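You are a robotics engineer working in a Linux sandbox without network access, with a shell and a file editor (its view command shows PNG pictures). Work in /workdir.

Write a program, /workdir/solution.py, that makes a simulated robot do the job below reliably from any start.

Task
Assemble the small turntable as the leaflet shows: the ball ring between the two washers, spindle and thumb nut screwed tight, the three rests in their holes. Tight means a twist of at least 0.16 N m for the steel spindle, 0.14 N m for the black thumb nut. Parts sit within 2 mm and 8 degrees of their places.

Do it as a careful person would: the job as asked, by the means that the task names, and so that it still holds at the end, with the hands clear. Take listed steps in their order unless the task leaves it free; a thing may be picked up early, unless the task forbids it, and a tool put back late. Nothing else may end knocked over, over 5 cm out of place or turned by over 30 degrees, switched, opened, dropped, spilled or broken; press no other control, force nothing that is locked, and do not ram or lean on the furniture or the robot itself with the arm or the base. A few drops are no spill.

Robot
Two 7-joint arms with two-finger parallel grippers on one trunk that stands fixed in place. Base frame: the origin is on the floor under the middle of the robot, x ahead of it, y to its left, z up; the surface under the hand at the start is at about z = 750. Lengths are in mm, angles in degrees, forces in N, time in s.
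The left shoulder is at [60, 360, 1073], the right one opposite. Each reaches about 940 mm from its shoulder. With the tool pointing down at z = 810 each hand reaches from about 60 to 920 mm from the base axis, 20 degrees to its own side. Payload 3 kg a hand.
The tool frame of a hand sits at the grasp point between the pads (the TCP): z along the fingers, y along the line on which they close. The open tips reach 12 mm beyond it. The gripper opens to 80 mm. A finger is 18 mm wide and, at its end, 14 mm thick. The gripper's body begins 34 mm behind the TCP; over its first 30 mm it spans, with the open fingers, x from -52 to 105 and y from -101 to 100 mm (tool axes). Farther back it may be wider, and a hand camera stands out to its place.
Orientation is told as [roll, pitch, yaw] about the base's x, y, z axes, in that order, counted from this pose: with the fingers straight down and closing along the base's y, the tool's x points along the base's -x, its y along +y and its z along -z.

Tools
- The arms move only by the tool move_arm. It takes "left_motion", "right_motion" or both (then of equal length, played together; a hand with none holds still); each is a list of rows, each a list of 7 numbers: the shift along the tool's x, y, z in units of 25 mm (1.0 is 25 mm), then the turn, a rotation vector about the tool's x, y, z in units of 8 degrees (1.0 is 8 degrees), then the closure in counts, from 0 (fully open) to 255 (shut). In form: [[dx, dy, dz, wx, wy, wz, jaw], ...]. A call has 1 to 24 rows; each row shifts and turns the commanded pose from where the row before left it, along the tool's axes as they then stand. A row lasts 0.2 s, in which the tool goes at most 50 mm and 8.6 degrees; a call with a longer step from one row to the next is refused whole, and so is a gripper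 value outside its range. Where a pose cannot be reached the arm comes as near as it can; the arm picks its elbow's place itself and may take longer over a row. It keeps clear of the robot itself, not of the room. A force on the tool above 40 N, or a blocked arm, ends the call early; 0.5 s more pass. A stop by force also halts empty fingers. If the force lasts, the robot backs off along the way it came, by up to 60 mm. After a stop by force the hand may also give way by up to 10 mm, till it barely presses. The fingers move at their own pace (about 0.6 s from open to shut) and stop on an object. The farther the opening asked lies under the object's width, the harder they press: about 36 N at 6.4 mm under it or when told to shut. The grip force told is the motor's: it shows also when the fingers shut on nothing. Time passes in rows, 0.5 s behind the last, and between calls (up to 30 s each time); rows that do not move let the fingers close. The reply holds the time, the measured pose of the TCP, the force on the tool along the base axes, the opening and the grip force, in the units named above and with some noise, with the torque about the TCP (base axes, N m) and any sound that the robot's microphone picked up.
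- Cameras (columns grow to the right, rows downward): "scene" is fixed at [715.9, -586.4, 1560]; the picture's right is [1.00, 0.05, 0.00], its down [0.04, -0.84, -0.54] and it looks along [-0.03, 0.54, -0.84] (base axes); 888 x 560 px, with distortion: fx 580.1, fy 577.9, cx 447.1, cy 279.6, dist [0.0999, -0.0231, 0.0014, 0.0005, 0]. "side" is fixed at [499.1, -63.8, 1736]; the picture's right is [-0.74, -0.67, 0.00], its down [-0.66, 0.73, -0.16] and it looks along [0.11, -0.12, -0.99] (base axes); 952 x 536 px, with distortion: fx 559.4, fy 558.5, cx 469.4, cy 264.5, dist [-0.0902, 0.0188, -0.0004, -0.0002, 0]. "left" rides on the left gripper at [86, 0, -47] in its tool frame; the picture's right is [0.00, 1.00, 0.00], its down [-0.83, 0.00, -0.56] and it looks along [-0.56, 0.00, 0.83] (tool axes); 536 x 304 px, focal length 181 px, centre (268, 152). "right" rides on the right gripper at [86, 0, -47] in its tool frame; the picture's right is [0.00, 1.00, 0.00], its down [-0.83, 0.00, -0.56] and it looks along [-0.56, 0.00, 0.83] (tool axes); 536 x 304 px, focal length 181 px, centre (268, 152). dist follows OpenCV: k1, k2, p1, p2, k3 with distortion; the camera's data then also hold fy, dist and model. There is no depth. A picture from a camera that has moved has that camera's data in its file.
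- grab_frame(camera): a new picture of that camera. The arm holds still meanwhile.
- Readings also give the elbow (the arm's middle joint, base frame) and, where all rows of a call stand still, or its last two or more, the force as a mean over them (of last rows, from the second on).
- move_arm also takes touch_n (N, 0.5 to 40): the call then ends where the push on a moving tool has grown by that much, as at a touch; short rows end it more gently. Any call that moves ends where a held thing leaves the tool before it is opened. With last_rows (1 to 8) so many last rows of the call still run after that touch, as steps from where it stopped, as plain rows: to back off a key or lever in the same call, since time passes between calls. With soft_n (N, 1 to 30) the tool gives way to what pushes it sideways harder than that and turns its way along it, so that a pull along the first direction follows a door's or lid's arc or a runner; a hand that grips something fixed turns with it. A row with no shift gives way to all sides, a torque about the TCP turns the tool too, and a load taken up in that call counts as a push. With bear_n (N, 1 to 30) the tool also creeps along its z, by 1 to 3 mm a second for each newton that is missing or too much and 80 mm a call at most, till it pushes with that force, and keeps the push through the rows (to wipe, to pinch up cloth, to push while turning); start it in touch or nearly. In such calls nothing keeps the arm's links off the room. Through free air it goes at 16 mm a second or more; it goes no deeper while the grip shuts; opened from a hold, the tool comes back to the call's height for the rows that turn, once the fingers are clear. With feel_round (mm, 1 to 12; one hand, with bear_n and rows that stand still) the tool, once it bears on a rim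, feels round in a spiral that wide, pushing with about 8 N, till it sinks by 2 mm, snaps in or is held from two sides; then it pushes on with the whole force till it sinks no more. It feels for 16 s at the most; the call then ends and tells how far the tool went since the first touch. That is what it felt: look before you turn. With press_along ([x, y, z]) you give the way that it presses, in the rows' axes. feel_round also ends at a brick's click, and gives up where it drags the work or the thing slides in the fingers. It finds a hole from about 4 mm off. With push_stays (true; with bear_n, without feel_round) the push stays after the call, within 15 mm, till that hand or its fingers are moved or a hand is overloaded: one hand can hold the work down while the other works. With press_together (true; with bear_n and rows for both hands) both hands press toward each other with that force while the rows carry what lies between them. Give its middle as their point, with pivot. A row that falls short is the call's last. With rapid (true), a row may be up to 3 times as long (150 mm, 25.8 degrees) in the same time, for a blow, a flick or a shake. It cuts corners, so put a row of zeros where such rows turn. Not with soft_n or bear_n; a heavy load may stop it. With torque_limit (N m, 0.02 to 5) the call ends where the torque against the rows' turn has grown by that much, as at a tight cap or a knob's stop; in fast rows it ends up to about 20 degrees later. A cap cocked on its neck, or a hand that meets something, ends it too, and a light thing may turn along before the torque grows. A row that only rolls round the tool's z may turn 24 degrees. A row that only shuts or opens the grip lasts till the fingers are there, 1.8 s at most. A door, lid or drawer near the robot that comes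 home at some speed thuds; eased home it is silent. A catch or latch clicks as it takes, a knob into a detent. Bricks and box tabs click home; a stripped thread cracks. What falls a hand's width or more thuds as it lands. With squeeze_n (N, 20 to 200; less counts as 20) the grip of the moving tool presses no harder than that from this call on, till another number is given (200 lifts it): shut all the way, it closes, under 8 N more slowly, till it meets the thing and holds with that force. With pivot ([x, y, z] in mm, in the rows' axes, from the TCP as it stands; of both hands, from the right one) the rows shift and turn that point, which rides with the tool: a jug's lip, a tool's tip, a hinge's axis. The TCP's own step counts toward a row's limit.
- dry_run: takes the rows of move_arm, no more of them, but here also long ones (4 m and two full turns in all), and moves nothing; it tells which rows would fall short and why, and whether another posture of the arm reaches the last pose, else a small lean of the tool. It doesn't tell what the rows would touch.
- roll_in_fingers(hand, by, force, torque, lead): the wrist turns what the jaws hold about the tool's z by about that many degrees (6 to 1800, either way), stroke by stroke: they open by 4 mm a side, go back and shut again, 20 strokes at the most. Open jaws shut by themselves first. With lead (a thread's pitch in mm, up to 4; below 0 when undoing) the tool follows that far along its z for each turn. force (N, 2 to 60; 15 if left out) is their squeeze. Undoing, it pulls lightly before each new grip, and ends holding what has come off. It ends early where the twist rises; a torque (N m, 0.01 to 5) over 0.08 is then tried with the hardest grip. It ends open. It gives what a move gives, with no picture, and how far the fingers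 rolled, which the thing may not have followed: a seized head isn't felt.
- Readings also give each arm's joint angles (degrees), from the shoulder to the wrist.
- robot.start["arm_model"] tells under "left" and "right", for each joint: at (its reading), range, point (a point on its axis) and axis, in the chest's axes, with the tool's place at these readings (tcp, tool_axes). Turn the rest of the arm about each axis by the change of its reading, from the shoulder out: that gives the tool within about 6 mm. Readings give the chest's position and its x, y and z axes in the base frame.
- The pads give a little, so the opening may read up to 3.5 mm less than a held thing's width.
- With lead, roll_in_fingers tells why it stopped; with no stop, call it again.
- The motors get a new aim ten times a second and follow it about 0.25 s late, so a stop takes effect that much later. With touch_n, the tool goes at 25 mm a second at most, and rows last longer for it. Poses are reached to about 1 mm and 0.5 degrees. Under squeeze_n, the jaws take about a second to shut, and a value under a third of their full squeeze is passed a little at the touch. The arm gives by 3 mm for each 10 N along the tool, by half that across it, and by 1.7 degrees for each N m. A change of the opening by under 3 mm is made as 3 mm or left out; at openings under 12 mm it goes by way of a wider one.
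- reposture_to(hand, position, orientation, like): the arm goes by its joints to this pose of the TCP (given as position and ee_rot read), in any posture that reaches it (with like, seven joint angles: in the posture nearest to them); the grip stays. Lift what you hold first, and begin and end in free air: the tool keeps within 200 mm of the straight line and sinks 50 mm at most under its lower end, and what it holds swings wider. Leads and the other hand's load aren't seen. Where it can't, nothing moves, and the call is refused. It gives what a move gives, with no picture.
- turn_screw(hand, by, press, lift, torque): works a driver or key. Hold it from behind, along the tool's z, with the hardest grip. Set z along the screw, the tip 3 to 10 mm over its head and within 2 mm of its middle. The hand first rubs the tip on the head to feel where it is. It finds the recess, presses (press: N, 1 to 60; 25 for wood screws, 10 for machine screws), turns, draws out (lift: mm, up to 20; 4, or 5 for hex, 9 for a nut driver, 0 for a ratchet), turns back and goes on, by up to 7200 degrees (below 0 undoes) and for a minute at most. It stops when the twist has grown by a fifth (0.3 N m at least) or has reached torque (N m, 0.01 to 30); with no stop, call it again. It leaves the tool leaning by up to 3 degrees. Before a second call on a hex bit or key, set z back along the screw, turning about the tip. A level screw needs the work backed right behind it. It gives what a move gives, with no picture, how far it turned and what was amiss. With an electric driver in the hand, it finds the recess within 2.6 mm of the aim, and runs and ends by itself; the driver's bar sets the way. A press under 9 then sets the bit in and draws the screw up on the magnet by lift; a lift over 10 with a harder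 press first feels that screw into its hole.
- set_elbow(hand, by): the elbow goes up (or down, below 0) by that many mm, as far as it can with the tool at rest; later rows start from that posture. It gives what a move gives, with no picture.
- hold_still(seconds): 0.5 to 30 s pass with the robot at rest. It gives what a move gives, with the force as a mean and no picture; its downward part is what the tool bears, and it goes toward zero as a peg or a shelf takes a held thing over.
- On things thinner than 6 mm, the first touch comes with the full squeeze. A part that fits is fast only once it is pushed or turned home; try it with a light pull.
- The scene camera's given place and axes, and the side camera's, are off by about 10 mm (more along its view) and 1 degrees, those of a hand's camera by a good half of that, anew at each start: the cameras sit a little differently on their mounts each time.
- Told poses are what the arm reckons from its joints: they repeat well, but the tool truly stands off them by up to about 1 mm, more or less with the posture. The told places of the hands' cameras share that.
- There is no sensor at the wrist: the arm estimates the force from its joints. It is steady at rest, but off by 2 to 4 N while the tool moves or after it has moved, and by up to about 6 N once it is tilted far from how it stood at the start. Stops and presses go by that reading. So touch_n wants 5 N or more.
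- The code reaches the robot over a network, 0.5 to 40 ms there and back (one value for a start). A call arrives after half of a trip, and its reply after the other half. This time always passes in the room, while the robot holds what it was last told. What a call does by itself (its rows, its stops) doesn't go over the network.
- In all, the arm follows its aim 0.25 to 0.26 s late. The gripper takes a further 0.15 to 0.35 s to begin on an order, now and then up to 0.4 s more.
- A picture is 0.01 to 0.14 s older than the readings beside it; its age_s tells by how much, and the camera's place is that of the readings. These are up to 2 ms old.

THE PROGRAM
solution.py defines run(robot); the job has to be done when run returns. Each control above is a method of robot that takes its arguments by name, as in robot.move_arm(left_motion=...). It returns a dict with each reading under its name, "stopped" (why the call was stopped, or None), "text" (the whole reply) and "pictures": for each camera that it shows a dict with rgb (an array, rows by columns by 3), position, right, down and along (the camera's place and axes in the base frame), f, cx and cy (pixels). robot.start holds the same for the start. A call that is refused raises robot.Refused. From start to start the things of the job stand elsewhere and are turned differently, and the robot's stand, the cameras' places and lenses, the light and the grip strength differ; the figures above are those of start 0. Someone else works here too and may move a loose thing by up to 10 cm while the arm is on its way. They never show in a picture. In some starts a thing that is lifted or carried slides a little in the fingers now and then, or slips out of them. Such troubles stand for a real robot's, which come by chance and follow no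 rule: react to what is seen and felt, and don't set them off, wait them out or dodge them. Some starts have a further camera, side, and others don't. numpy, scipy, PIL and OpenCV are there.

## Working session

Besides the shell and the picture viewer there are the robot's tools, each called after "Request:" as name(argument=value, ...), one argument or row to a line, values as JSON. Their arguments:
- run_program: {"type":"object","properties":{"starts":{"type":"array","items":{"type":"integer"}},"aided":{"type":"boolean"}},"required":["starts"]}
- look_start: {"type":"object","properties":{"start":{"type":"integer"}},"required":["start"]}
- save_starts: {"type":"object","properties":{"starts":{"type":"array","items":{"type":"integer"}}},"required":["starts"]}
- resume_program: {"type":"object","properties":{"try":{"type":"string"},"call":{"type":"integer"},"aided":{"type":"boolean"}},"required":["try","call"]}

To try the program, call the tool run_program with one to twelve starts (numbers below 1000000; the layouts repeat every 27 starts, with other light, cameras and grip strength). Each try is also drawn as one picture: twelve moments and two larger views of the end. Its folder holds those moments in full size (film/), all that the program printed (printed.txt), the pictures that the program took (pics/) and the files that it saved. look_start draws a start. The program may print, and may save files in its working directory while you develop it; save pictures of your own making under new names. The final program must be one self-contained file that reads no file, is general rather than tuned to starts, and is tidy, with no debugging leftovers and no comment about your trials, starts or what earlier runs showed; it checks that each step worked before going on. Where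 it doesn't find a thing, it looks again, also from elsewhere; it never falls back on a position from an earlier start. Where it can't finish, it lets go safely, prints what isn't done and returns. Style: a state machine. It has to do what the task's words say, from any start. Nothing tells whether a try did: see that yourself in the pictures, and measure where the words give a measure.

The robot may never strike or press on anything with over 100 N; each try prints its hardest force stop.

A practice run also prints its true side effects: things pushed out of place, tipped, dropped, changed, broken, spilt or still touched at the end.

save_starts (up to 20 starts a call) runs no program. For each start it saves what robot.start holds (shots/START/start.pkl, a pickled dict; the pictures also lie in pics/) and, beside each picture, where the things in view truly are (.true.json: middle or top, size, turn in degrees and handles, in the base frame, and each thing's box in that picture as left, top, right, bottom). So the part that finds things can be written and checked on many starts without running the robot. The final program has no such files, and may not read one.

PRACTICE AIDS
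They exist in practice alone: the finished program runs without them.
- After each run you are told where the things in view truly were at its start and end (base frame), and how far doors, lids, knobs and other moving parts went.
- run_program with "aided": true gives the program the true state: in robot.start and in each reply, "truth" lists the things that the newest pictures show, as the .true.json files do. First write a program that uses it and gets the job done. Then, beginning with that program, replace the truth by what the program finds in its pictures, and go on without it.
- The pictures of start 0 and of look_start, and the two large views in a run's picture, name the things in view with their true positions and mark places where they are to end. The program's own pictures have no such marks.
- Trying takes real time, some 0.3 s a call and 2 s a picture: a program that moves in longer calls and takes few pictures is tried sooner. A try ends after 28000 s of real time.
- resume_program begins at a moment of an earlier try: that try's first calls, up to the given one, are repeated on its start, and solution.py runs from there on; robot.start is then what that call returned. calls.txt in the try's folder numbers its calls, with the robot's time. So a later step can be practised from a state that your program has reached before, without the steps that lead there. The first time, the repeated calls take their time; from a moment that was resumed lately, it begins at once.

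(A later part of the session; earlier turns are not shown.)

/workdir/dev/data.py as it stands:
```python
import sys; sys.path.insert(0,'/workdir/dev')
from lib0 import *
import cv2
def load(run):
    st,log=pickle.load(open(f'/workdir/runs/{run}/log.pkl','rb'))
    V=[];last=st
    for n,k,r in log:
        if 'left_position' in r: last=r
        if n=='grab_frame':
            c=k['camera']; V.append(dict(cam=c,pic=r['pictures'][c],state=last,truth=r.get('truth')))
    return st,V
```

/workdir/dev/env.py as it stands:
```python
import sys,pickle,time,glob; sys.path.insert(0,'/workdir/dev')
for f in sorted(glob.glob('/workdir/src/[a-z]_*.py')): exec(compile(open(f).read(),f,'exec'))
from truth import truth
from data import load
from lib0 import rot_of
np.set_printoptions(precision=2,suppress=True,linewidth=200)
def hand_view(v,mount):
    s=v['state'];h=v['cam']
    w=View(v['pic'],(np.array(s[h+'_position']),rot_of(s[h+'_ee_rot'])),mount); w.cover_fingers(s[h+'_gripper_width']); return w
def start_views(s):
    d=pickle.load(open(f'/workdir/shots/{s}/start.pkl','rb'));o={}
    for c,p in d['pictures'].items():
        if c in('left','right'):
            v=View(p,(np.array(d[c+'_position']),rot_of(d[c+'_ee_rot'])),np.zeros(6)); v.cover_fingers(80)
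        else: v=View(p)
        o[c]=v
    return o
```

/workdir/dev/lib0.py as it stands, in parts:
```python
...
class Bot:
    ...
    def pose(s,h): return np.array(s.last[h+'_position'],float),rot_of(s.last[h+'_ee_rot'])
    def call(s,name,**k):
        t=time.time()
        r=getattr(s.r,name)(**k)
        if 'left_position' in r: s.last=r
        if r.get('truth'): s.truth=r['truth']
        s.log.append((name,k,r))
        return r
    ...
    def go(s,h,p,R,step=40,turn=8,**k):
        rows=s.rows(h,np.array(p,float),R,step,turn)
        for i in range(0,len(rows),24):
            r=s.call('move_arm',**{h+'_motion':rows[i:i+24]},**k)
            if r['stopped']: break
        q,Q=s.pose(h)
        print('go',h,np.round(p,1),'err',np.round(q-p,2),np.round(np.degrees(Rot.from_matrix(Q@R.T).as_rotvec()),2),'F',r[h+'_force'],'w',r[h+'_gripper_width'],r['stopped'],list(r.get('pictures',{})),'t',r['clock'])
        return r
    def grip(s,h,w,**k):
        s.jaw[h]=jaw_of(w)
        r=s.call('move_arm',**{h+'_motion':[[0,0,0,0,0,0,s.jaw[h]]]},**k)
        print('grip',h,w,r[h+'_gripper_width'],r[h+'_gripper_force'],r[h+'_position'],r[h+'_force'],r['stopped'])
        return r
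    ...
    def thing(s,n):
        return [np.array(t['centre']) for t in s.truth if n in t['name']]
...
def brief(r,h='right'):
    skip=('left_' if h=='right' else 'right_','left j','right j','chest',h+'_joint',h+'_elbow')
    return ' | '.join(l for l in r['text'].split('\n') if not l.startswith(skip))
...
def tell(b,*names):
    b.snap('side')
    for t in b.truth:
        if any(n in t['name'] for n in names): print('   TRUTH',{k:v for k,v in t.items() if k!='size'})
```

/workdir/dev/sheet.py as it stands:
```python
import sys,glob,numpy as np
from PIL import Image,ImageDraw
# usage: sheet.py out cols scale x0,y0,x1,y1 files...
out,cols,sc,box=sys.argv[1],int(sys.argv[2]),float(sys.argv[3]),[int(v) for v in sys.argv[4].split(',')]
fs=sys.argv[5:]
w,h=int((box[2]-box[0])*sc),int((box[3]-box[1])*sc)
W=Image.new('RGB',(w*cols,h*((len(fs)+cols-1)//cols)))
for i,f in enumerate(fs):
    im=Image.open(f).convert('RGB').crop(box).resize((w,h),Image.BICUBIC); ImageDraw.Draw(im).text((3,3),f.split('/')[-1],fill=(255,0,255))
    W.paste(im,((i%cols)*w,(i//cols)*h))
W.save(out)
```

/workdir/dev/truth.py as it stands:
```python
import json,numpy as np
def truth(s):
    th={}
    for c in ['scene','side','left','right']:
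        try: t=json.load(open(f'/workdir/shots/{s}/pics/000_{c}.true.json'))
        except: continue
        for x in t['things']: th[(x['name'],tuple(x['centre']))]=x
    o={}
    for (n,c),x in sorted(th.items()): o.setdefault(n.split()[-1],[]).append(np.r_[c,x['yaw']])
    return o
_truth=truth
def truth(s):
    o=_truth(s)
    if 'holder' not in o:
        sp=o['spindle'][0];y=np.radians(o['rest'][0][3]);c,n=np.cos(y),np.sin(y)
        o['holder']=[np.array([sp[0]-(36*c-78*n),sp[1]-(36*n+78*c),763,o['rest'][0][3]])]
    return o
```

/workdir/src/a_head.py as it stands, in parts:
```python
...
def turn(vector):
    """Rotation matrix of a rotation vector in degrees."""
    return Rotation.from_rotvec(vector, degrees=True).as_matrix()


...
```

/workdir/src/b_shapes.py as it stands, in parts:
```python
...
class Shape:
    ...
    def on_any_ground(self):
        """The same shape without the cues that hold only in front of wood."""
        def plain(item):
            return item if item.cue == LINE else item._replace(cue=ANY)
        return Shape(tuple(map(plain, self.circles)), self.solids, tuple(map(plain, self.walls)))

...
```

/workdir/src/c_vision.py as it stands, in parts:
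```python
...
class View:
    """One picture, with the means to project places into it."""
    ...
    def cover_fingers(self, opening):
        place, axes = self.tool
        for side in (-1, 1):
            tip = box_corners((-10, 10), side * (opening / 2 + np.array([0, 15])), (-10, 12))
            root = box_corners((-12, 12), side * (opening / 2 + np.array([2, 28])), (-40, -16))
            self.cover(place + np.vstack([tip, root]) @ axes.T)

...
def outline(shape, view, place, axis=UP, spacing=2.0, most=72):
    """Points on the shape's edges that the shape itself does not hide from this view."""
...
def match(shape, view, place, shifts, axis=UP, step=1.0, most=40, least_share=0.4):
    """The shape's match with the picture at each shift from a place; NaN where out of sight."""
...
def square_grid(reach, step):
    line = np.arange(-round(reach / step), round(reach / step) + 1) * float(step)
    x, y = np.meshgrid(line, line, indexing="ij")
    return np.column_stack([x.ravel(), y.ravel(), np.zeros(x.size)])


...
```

Request:
resume_program(
  try="012_start3",
  call=27,
  aided=true,
)

```text
start 3: the program ran to its end; ended at 107 s after 57 calls; force stops 0; side effects: bw spindle is still touched; picture: runs/013_start3/film.png
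truly, at the start (base frame, mm): iron turntable foot middle [535.0, 29.0, 767.0], turned -20.0 degrees; steel washer middle [659.0, -72.0, 776.0], turned -80.0 degrees; brass ball ring middle [793.0, -48.0, 777.0], turned -80.0 degrees; steel washer middle [726.0, -60.0, 776.0], turned -80.0 degrees; turntable head middle [586.0, 228.0, 761.0], turned -42.0 degrees; red pot rest middle [749.0, -131.0, 777.0], turned -80.0 degrees; red pot rest middle [703.0, -139.0, 777.0], turned -80.0 degrees; red pot rest middle [658.0, -147.0, 777.0], turned -80.0 degrees; steel spindle middle [816.0, -119.0, 791.0], turned 100.0 degrees; black thumb nut middle [408.0, 69.0, 755.0], turned 58.0 degrees; small turntable leaflet middle [846.0, 301.0, 883.0], turned -46.0 degrees
truly, at the end (base frame, mm): iron turntable foot middle [534.0, 29.0, 767.0], turned -21.0 degrees; steel washer middle [659.0, -72.0, 776.0], turned -80.0 degrees; brass ball ring middle [793.0, -48.0, 777.0], turned -80.0 degrees; steel washer middle [726.0, -60.0, 776.0], turned -80.0 degrees; turntable head middle [586.0, 228.0, 761.0], turned -42.0 degrees; red pot rest middle [749.0, -131.0, 777.0], turned -80.0 degrees; red pot rest middle [703.0, -139.0, 777.0], turned -80.0 degrees; red pot rest middle [658.0, -147.0, 777.0], turned -80.0 degrees; steel spindle middle [535.0, 29.0, 830.0], turned 146.0 degrees; black thumb nut middle [408.0, 69.0, 755.0], turned 58.0 degrees; parts holder middle [732.0, -97.0, 763.0], turned -80.0 degrees; small turntable leaflet middle [846.0, 301.0, 883.0], turned -46.0 degrees
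5] [0. 0. 0.] F [-1.6, -1.3, -3.3] w 19.5 stopped in row 4 (right hand): the force on the tool changed by as much as was asked; the commanded pose now lies on the row's line, as far along as the tool got [] t 90.2
RES 1.5 [534.9, 30.1, 830.5] [-1.73, -1.42, -3.12] 
go right [534.9  30.1 842.5] err [ 0.6  0.9 -0.2] [0. 0. 0.] F [-1.2, -2.8, -2.8] w 19.5 None [] t 92.4
RES   up [-1.13, -2.8, -2.83]
   TRUTH {'name': 'iron turntable foot', 'centre': [535.0, 30.0, 767.0], 'yaw': -21.0, 'tilt': 0, 'foot_top_z': [750.0, 784.0]}
   TRUTH {'name': 'steel spindle', 'centre': [535.0, 31.0, 830.0], 'yaw': 146.0, 'tilt': 0, 'foot_top_z': [796.0, 864.0]}
go right [534.9  30.1 835. ] err [-0.2 -0.5 -0.5] [-0.07  0.07  0.  ] F [-0.4, -1.8, -1.0] w 19.5 None [] t 94.2
go right [534.9  30.1 835. ] err [-0.2  0.6  0.2] [0. 0. 0.] F [-1.2, -2.1, -1.7] w 19.5 None [] t 96.0
go right [534.9  30.1 826. ] err [-0.3  0.1  4.6] [-0.07  0.07  0.  ] F [-0.2, -1.1, -2.7] w 19.5 stopped in row 4 (right hand): the force on the tool changed by as much as was asked; the commanded pose now lies on the row's line, as far along as the tool got [] t 97.2
RES 1 [534.6, 30.2, 830.6] [-0.21, -0.98, -2.83] 
go right [534.6  30.2 842.6] err [ 0.   0.2 -0.5] [-0.07  0.07  0.  ] F [-0.6, -2.0, -4.0] w 19.5 None [] t 99.4
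RES   up [-1.12, -1.93, -4.04]
   TRUTH {'name': 'iron turntable foot', 'centre': [534.0, 30.0, 767.0], 'yaw': -21.0, 'tilt': 0, 'foot_top_z': [750.0, 784.0]}
   TRUTH {'name': 'steel spindle', 'centre': [535.0, 30.0, 830.0], 'yaw': 146.0, 'tilt': 0, 'foot_top_z': [796.0, 864.0]}
go right [534.9  29.1 835. ] err [-0.1  0.2  0. ] [-0.07  0.07  0.  ] F [-0.8, -1.0, -2.6] w 19.5 None [] t 101.2
go right [534.9  29.1 835. ] err [-0.1  0.2  0.1] [0. 0. 0.] F [-0.6, -1.0, -2.8] w 19.5 None [] t 103.0
go right [534.9  29.1 826. ] err [-0.3  0.7  4.8] [0.07 0.07 0.1 ] F [0.2, -1.0, -1.3] w 19.5 stopped in row 4 (right hand): the force on the tool changed by as much as was asked; the commanded pose now lies on the row's line, as far along as the tool got [] t 104.2
RES 0 [534.6, 29.8, 830.8] [0.25, 0.69, -1.48] 
go right [534.6  29.8 842.8] err [ 0.5 -1.2 -0.2] [0. 0. 0.] F [-1.5, -2.3, -3.4] w 19.5 None [] t 106.4
RES   up [-1.66, -2.28, -3.3]
   TRUTH {'name': 'iron turntable foot', 'centre': [534.0, 29.0, 767.0], 'yaw': -21.0, 'tilt': 0, 'foot_top_z': [750.0, 784.0]}
   TRUTH {'name': 'steel spindle', 'centre': [535.0, 29.0, 830.0], 'yaw': 146.0, 'tilt': 0, 'foot_top_z': [796.0, 864.0]}
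```

```bash
cd /workdir; grep -E "RES|TRUTH" runs/013*/printed.txt | cut -c1-150
```

```text
RES 4 [535.2, 33.4, 830.7] [-2.0, -1.6, -2.47] 
RES   up [-1.28, -1.12, -3.79]
   TRUTH {'name': 'iron turntable foot', 'centre': [535.0, 29.0, 767.0], 'yaw': -20.0, 'tilt': 0, 'foot_top_z': [750.0, 784.0]}
   TRUTH {'name': 'steel spindle', 'centre': [536.0, 34.0, 830.0], 'yaw': 145.0, 'tilt': 0, 'foot_top_z': [796.0, 864.0]}
RES 3 [534.6, 32.7, 831.2] [-0.55, -2.98, -1.3] 
RES   up [-0.32, -1.33, -3.95]
   TRUTH {'name': 'iron turntable foot', 'centre': [535.0, 29.0, 767.0], 'yaw': -20.0, 'tilt': 0, 'foot_top_z': [750.0, 784.0]}
   TRUTH {'name': 'steel spindle', 'centre': [535.0, 33.0, 830.0], 'yaw': 145.0, 'tilt': 0, 'foot_top_z': [796.0, 865.0]}
RES 2.5 [535.6, 31.2, 831.0] [-0.03, -1.63, -2.51] 
RES   up [-1.39, -1.3, -1.62]
   TRUTH {'name': 'iron turntable foot', 'centre': [535.0, 29.0, 767.0], 'yaw': -20.0, 'tilt': 0, 'foot_top_z': [750.0, 784.0]}
   TRUTH {'name': 'steel spindle', 'centre': [536.0, 32.0, 830.0], 'yaw': 145.0, 'tilt': 0, 'foot_top_z': [796.0, 865.0]}
RES 2 [534.9, 30.1, 830.4] [-1.07, -3.84, -1.84] 
RES   up [-0.01, -2.38, -3.6]
   TRUTH {'name': 'iron turntable foot', 'centre': [535.0, 30.0, 767.0], 'yaw': -21.0, 'tilt': 0, 'foot_top_z': [750.0, 784.0]}
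   TRUTH {'name': 'steel spindle', 'centre': [535.0, 31.0, 830.0], 'yaw': 146.0, 'tilt': 0, 'foot_top_z': [796.0, 864.0]}
RES 1.5 [534.9, 30.1, 830.5] [-1.73, -1.42, -3.12] 
RES   up [-1.13, -2.8, -2.83]
   TRUTH {'name': 'iron turntable foot', 'centre': [535.0, 30.0, 767.0], 'yaw': -21.0, 'tilt': 0, 'foot_top_z': [750.0, 784.0]}
   TRUTH {'name': 'steel spindle', 'centre': [535.0, 31.0, 830.0], 'yaw': 146.0, 'tilt': 0, 'foot_top_z': [796.0, 864.0]}
RES 1 [534.6, 30.2, 830.6] [-0.21, -0.98, -2.83] 
RES   up [-1.12, -1.93, -4.04]
   TRUTH {'name': 'iron turntable foot', 'centre': [534.0, 30.0, 767.0], 'yaw': -21.0, 'tilt': 0, 'foot_top_z': [750.0, 784.0]}
   TRUTH {'name': 'steel spindle', 'centre': [535.0, 30.0, 830.0], 'yaw': 146.0, 'tilt': 0, 'foot_top_z': [796.0, 864.0]}
RES 0 [534.6, 29.8, 830.8] [0.25, 0.69, -1.48] 
RES   up [-1.66, -2.28, -3.3]
   TRUTH {'name': 'iron turntable foot', 'centre': [534.0, 29.0, 767.0], 'yaw': -21.0, 'tilt': 0, 'foot_top_z': [750.0, 784.0]}
   TRUTH {'name': 'steel spindle', 'centre': [535.0, 29.0, 830.0], 'yaw': 146.0, 'tilt': 0, 'foot_top_z': [796.0, 864.0]}
```

```bash
cd /workdir; P=runs/011_start3/pics; ls $P | tr '\n' ' '; python dev/sheet.py view/a.png 3 1.8 130,60,400,304 $P/023_right.png $P/028_right.png $P/037_right.png $P/046_right.png runs/012_start3/pics/028_right.png; cat $P/028_right.json; cat runs/011_start3/calls.txt | head -3
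```

```text
000_left.json 000_left.png 000_right.json 000_right.png 000_scene.json 000_scene.png 000_side.json 000_side.png 004_right.json 004_right.png 006_right.json 006_right.png 009_right.json 009_right.png 011_right.json 011_right.png 015_right.json 015_right.png 018_right.json 018_right.png 023_right.json 023_right.png 029_right.json 029_right.png 035_right.json 035_right.png 046_right.json 046_right.png 057_right.json 057_right.png 1 3.7 s move_arm
2 7.0 s move_arm
3 7.1 s grab_frameTraceback (most recent call last):
  File "/workdir/dev/sheet.py", line 9, in <module>
    im=Image.open(f).convert('RGB').crop(box).resize((w,h),Image.BICUBIC); ImageDraw.Draw(im).text((3,3),f.split('/')[-1],fill=(255,0,255))
       ~~~~~~~~~~^^^
    fp = builtins.open(filename, "rb")
FileNotFoundError: [Errno 2] No such file or directory: 'runs/011_start3/pics/028_right.png'
cat: runs/011_start3/pics/028_right.json: No such file or directory
```

View /workdir/view/a.png

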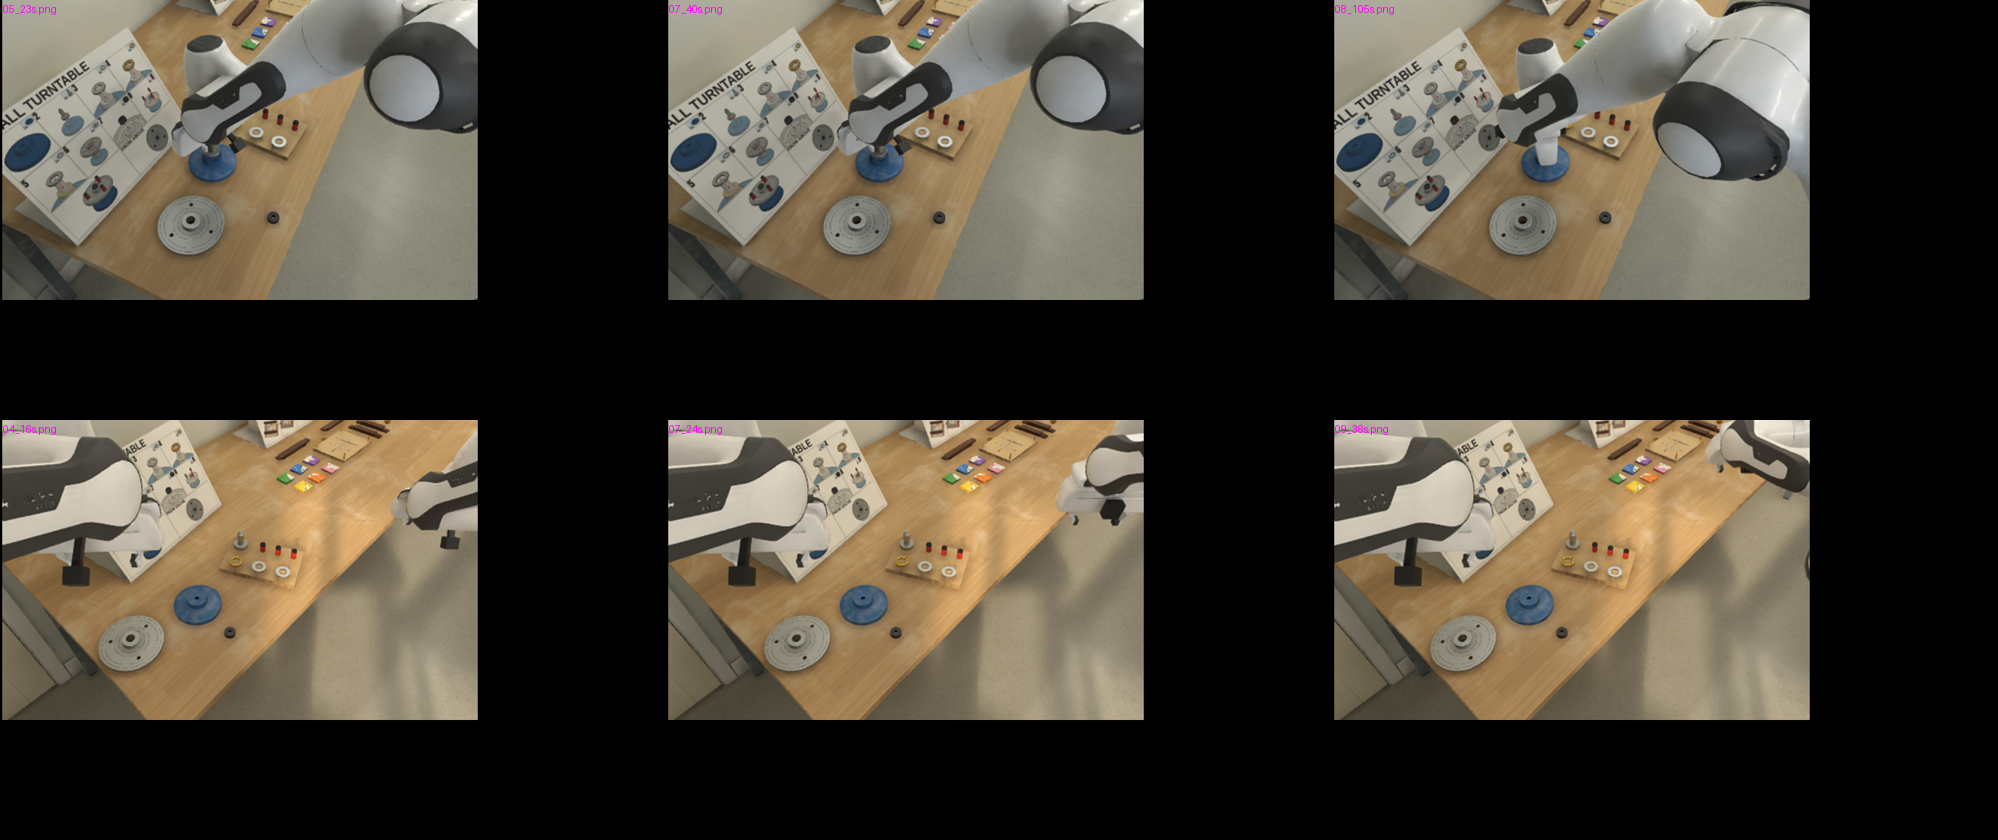

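```bash
cd /workdir; P=runs/011_start3/pics; python dev/sheet.py view/a.png 3 1.6 130,40,400,304 $P/029_right.png $P/035_right.png $P/046_right.png $P/057_right.png runs/012_start3/pics/029_right.png runs/012_start3/pics/035_right.png; cat $P/0{29,35,46,57}_right.json | tr -d ' \n' | cut -c1-1200
```

```text
{"position":[723.7,-118.5,837.3],"right":[-0.0035,1.0,-0.0028],"down":[0.7382,0.0044,0.6745],"along":[0.6745,0.0002,-0.7382],"f":180.6,"cx":268.0,"cy":152.0,"age_s":0.042}{"position":[470.5,-36.1,893.5],"right":[-0.7086,0.7056,0.0027],"down":[0.5186,0.5183,0.68],"along":[0.4784,0.4834,-0.7332],"f":180.6,"cx":268.0,"cy":152.0,"age_s":0.04}{"position":[470.6,-34.8,895.5],"right":[-0.7074,0.7068,0.0003],"down":[0.5213,0.5216,0.6755],"along":[0.4773,0.478,-0.7374],"f":180.6,"cx":268.0,"cy":152.0,"age_s":0.023}{"position":[469.5,-35.9,893.5],"right":[-0.7081,0.7061,-0.0038],"down":[0.5204,0.5255,0.6731],"along":[0.4773,0.4746,-0.7395],"f":180.6,"cx":268.0,"cy":152.0,"age_s":0.047}
```

View /workdir/view/a.png

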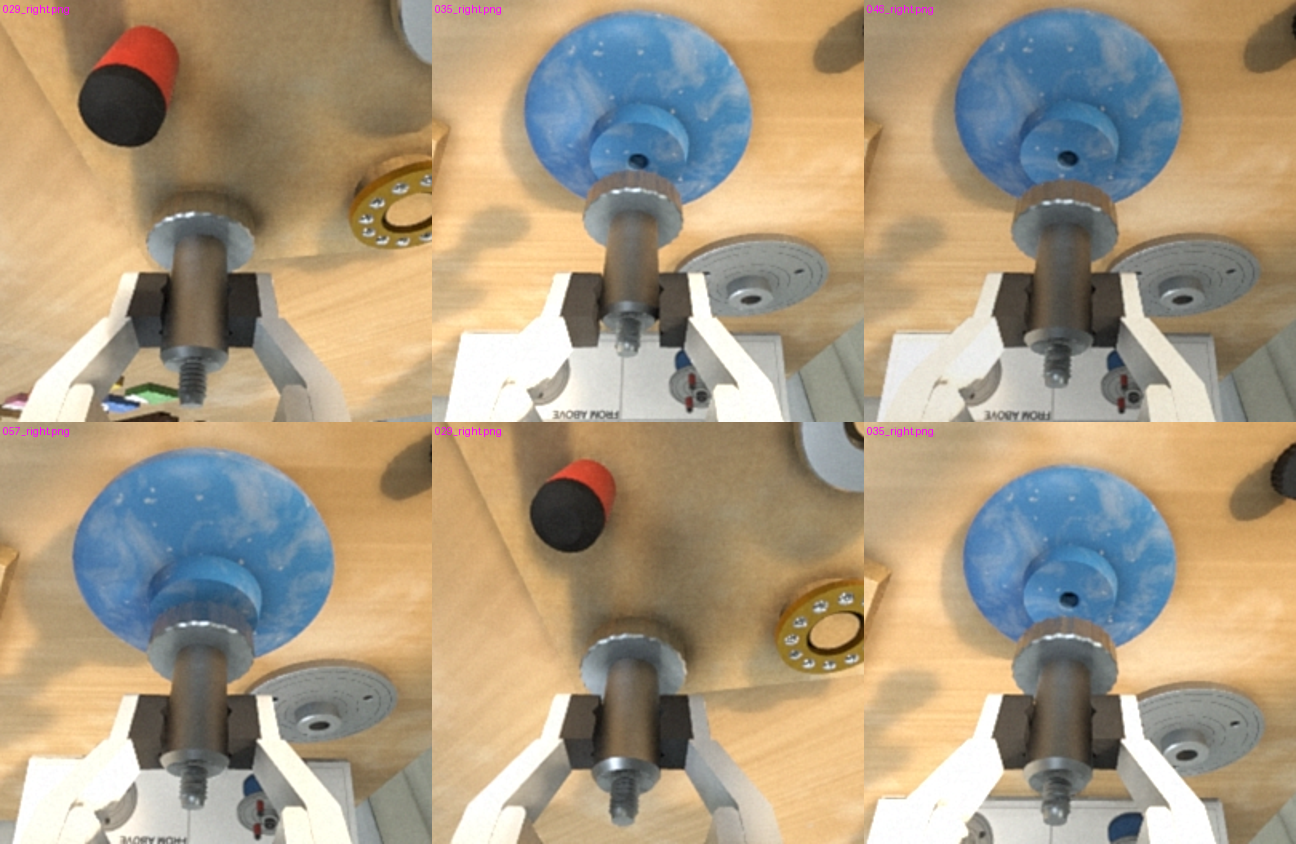

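```bash
cd /workdir; cat >> dev/env.py <<'EOF'
import json
def json_view(path,mount,width):
    j=json.load(open(path.replace('.png','.json')));j['rgb']=cv2.imread(path)[...,::-1].copy()
    R=np.c_[j['right'],j['down'],j['along']]@LENS_AXES.T;R=Rotation.from_matrix(R).as_matrix()
    v=View(j,(np.array(j['position'])-R@LENS_PLACE,R),mount);v.cover_fingers(width);return v
def draw(view,items,scale=4,box=None):
    im=cv2.resize(np.clip(view.rgb,0,255).astype(np.uint8)[...,::-1],None,fx=scale,fy=scale,interpolation=cv2.INTER_CUBIC)
    m=cv2.resize(view.clear,None,fx=scale,fy=scale,interpolation=cv2.INTER_NEAREST); im[m==0]=im[m==0]*.75
    for shape,place,axis,col in items:
        for p in outline(shape,view,place,axis).pixels: cv2.circle(im,tuple(np.round((p+.5)*scale-.5).astype(int)),1,col,-1)
    if box: im=im[box[1]*scale:box[3]*scale,box[0]*scale:box[2]*scale]
    return im
def tile(ims,cols,out='/workdir/view/a.png'):
    h=max(i.shape[0] for i in ims);w=max(i.shape[1] for i in ims);W=np.zeros((h*((len(ims)+cols-1)//cols),w*cols,3),np.uint8)
    for k,i in enumerate(ims): W[k//cols*h:k//cols*h+i.shape[0],k%cols*w:k%cols*w+i.shape[1]]=i
    cv2.imwrite(out,W)
EOF
cat > dev/t_held.py <<'EOF'
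exec(open('/workdir/dev/env.py').read())
mount=np.array([ 1.93,6.76,-3.22,-0.12,-0.05,-0.63]);ims=[]
for f in ['011_start3/pics/029','011_start3/pics/035','011_start3/pics/046','011_start3/pics/057']:
    v=json_view(f'/workdir/runs/{f}_right.png',mount,19.5);p,R=v.tool
    sh=SPINDLE.on_any_ground();best=[]
    g=square_grid(18,1)[:,[0,2,1]]@R.T
    for t in range(-30,31,3):
        ax=R@turn([0,t,0])@-UP;pl=p-46*ax
        sc=match(sh,v,pl,g,ax);i=np.nanargmax(sc);best.append((sc[i],t,pl+g[i],ax))
    sc,t,pl,ax=max(best,key=lambda b:b[0]);s=fit(sh,v,pl,ax,(5,.5,5),(.5,5),R)
    a=s.axis@R;print(f,sc,t,'grip point',(s.place+46*s.axis-p)@R,'lean',np.degrees(np.arctan2(-a[0],-a[2])),s.quality)
    ims.append(draw(v,[(sh,s.place,s.axis,(0,255,0))],4,(190,110,320,304)))
tile(ims,4)
EOF
python dev/t_held.py
```

```text
011_start3/pics/029 0.6392201533933886 12 grip point [-0.07  0.16  0.59] lean 9.49783024064879 0.8369565217391305
011_start3/pics/035 0.7349902561732701 9 grip point [ 1.62  0.1  12.09] lean 8.24773829434302 0.8037383177570093
011_start3/pics/046 0.664505555130407 9 grip point [3.01 0.23 3.61] lean 8.141747579139441 0.8461538461538461
011_start3/pics/057 0.6097354439194425 6 grip point [3.04 0.23 3.67] lean 8.238225151623052 0.7788461538461539
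```

View /workdir/view/a.png

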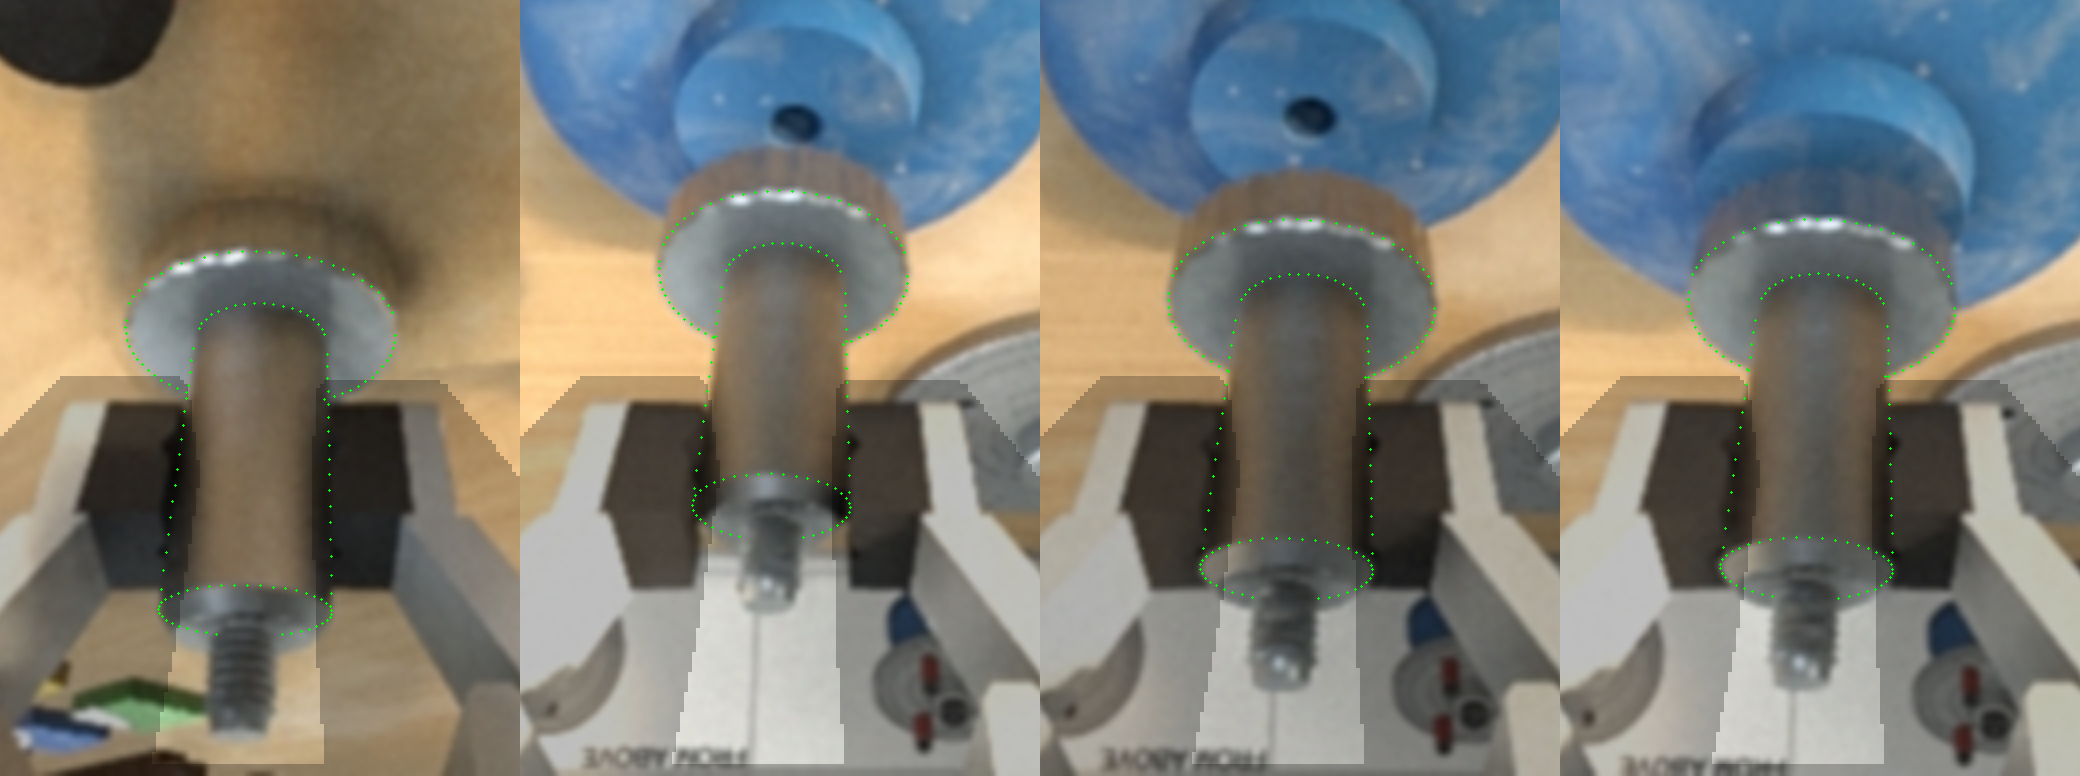

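```bash
cd /workdir; cat > dev/ex8.py <<'EOF'
def run(robot):
    b=Bot(robot); h='right'; b.jaw[h]=255
    b.call('hold_still',seconds=.5)
    p,R=b.pose(h); C=np.array([534.9,29.1])
    for off in [3,2.2,1.5]:
        q=C+off*R[:2,0]
        b.go(h,[*q,838],R); b.go(h,[*q,834],R)
        r=b.go(h,[*q,826],R,step=3,touch_n=8); tell(b,'foot','spindle')
        b.grip(h,36); b.call('hold_still',seconds=2); print('RES released',off); tell(b,'foot','spindle')
        b.grip(h,0)
        if off==3:
            r=b.call('roll_in_fingers',hand=h,by=200,force=15,torque=.25,lead=1.5); print('RES',brief(r)[-200:]); tell(b,'foot','spindle'); b.grip(h,0); R=b.pose(h)[1]
        b.go(h,b.pose(h)[0]+[0,0,10],R,step=4); r=b.call('hold_still',seconds=.5); print('RES   up',r['right_mean force']); tell(b,'foot','spindle')
        if b.thing('foot')[0][2]>769: break
EOF
cat dev/lib0.py dev/ex8.py > solution.py
```

```text
(no output)
```

Request:
resume_program(
  try="012_start3",
  call=27,
  aided=true,
)

```text
start 3: the program ran to its end; ended at 86 s after 15 calls; force stops 0; side effects: bw spindle is still touched; picture: runs/014_start3/film.png
truly, at the start (base frame, mm): iron turntable foot middle [535.0, 29.0, 767.0], turned -20.0 degrees; steel washer middle [659.0, -72.0, 776.0], turned -80.0 degrees; brass ball ring middle [793.0, -48.0, 777.0], turned -80.0 degrees; steel washer middle [726.0, -60.0, 776.0], turned -80.0 degrees; turntable head middle [586.0, 228.0, 761.0], turned -42.0 degrees; red pot rest middle [749.0, -131.0, 777.0], turned -80.0 degrees; red pot rest middle [703.0, -139.0, 777.0], turned -80.0 degrees; red pot rest middle [658.0, -147.0, 777.0], turned -80.0 degrees; steel spindle middle [816.0, -119.0, 791.0], turned 100.0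 degrees; black thumb nut middle [408.0, 69.0, 755.0], turned 58.0 degrees; small turntable leaflet middle [846.0, 301.0, 883.0], turned -46.0 degrees
truly, at the end (base frame, mm): iron turntable foot middle [535.0, 28.0, 770.0], turned -20.0 degrees; steel washer middle [659.0, -72.0, 776.0], turned -80.0 degrees; brass ball ring middle [793.0, -48.0, 777.0], turned -80.0 degrees; steel washer middle [726.0, -60.0, 776.0], turned -80.0 degrees; turntable head middle [586.0, 228.0, 761.0], turned -42.0 degrees; red pot rest middle [749.0, -131.0, 777.0], turned -80.0 degrees; red pot rest middle [703.0, -139.0, 777.0], turned -80.0 degrees; red pot rest middle [658.0, -147.0, 777.0], turned -80.0 degrees; steel spindle middle [535.0, 28.0, 820.0], turned -54.0 degrees; black thumb nut middle [408.0, 69.0, 755.0], turned 58.0 degrees; parts holder middle [732.0, -97.0, 763.0], turned -80.0 degrees; small turntable leaflet middle [846.0, 301.0, 883.0], turned -46.0 degrees
go right [532.8  27.  838. ] err [ 0.12 -0.08  0.6 ] [0. 0. 0.] F [-1.4, -1.7, -2.7] w 19.5 None [] t 58.5
go right [532.8  27.  834. ] err [-0.08 -0.08 -0.6 ] [-0.07  0.07  0.  ] F [-0.2, -2.3, -2.7] w 19.5 None [] t 59.3
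go right [532.8  27.  826. ] err [0.42 0.72 4.7 ] [-0.07  0.07  0.  ] F [1.8, 0.0, -4.7] w 19.5 stopped in row 3 (right hand): the force on the tool changed by as much as was asked; the commanded pose now lies on the row's line, as far along as the tool got [] t 60.4
   TRUTH {'name': 'iron turntable foot', 'centre': [534.0, 28.0, 767.0], 'yaw': -20.0, 'tilt': 0, 'foot_top_z': [750.0, 784.0]}
   TRUTH {'name': 'steel spindle', 'centre': [534.0, 28.0, 818.0], 'yaw': 146.0, 'tilt': 0, 'foot_top_z': [784.0, 852.0]}
grip right 36 36.4 0.1 [533.1, 26.6, 831.3] [-0.5, -2.9, -0.2] None
RES released 3
   TRUTH {'name': 'iron turntable foot', 'centre': [534.0, 28.0, 767.0], 'yaw': -20.0, 'tilt': 0, 'foot_top_z': [750.0, 784.0]}
   TRUTH {'name': 'steel spindle', 'centre': [534.0, 28.0, 818.0], 'yaw': 146.0, 'tilt': 0, 'foot_top_z': [784.0, 852.0]}
grip right 0 19.5 32.6 [533.0, 26.7, 831.2] [-0.1, -1.9, 0.4] None
RES right_force: [0.0, -1.3, 0.1] | right_mean force: [-0.22, -1.05, 0.09] | right_moment: [-0.03, -0.09, -0.08] | right_gripper_width: 31.5 | right_gripper_force: 0.1 | fingers rolled: 200.0 | strokes: 3
   TRUTH {'name': 'iron turntable foot', 'centre': [534.0, 28.0, 767.0], 'yaw': -20.0, 'tilt': 0, 'foot_top_z': [750.0, 784.0]}
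   TRUTH {'name': 'steel spindle', 'centre': [534.0, 28.0, 817.0], 'yaw': -54.0, 'tilt': 0, 'foot_top_z': [783.0, 851.0]}
grip right 0 19.5 32.4 [533.8, 28.0, 830.9] [-0.2, -1.2, 0.1] None
go right [533.8  28.  840.9] err [ 0.1 -1.  -9.3] [-0.22  0.23 -0.  ] F [0.0, -3.1, -19.6] w 19.5 None [] t 85.0
RES   up [0.62, -1.79, -20.19]
   TRUTH {'name': 'iron turntable foot', 'centre': [535.0, 28.0, 770.0], 'yaw': -20.0, 'tilt': 0, 'foot_top_z': [753.0, 787.0]}
   TRUTH {'name': 'steel spindle', 'centre': [535.0, 28.0, 820.0], 'yaw': -54.0, 'tilt': 0, 'foot_top_z': [786.0, 855.0]}
```

```bash
cd /workdir; grep -E "RES|TRUTH" runs/014*/printed.txt | cut -c1-220 | sed 's/foot_top_z//; s/.name.: //'
```

```text
   TRUTH {'iron turntable foot', 'centre': [534.0, 28.0, 767.0], 'yaw': -20.0, 'tilt': 0, '': [750.0, 784.0]}
   TRUTH {'steel spindle', 'centre': [534.0, 28.0, 818.0], 'yaw': 146.0, 'tilt': 0, '': [784.0, 852.0]}
RES released 3
   TRUTH {'iron turntable foot', 'centre': [534.0, 28.0, 767.0], 'yaw': -20.0, 'tilt': 0, '': [750.0, 784.0]}
   TRUTH {'steel spindle', 'centre': [534.0, 28.0, 818.0], 'yaw': 146.0, 'tilt': 0, '': [784.0, 852.0]}
RES right_force: [0.0, -1.3, 0.1] | right_mean force: [-0.22, -1.05, 0.09] | right_moment: [-0.03, -0.09, -0.08] | right_gripper_width: 31.5 | right_gripper_force: 0.1 | fingers rolled: 200.0 | strokes: 3
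   TRUTH {'iron turntable foot', 'centre': [534.0, 28.0, 767.0], 'yaw': -20.0, 'tilt': 0, '': [750.0, 784.0]}
   TRUTH {'steel spindle', 'centre': [534.0, 28.0, 817.0], 'yaw': -54.0, 'tilt': 0, '': [783.0, 851.0]}
RES   up [0.62, -1.79, -20.19]
   TRUTH {'iron turntable foot', 'centre': [535.0, 28.0, 770.0], 'yaw': -20.0, 'tilt': 0, '': [753.0, 787.0]}
   TRUTH {'steel spindle', 'centre': [535.0, 28.0, 820.0], 'yaw': -54.0, 'tilt': 0, '': [786.0, 855.0]}
```

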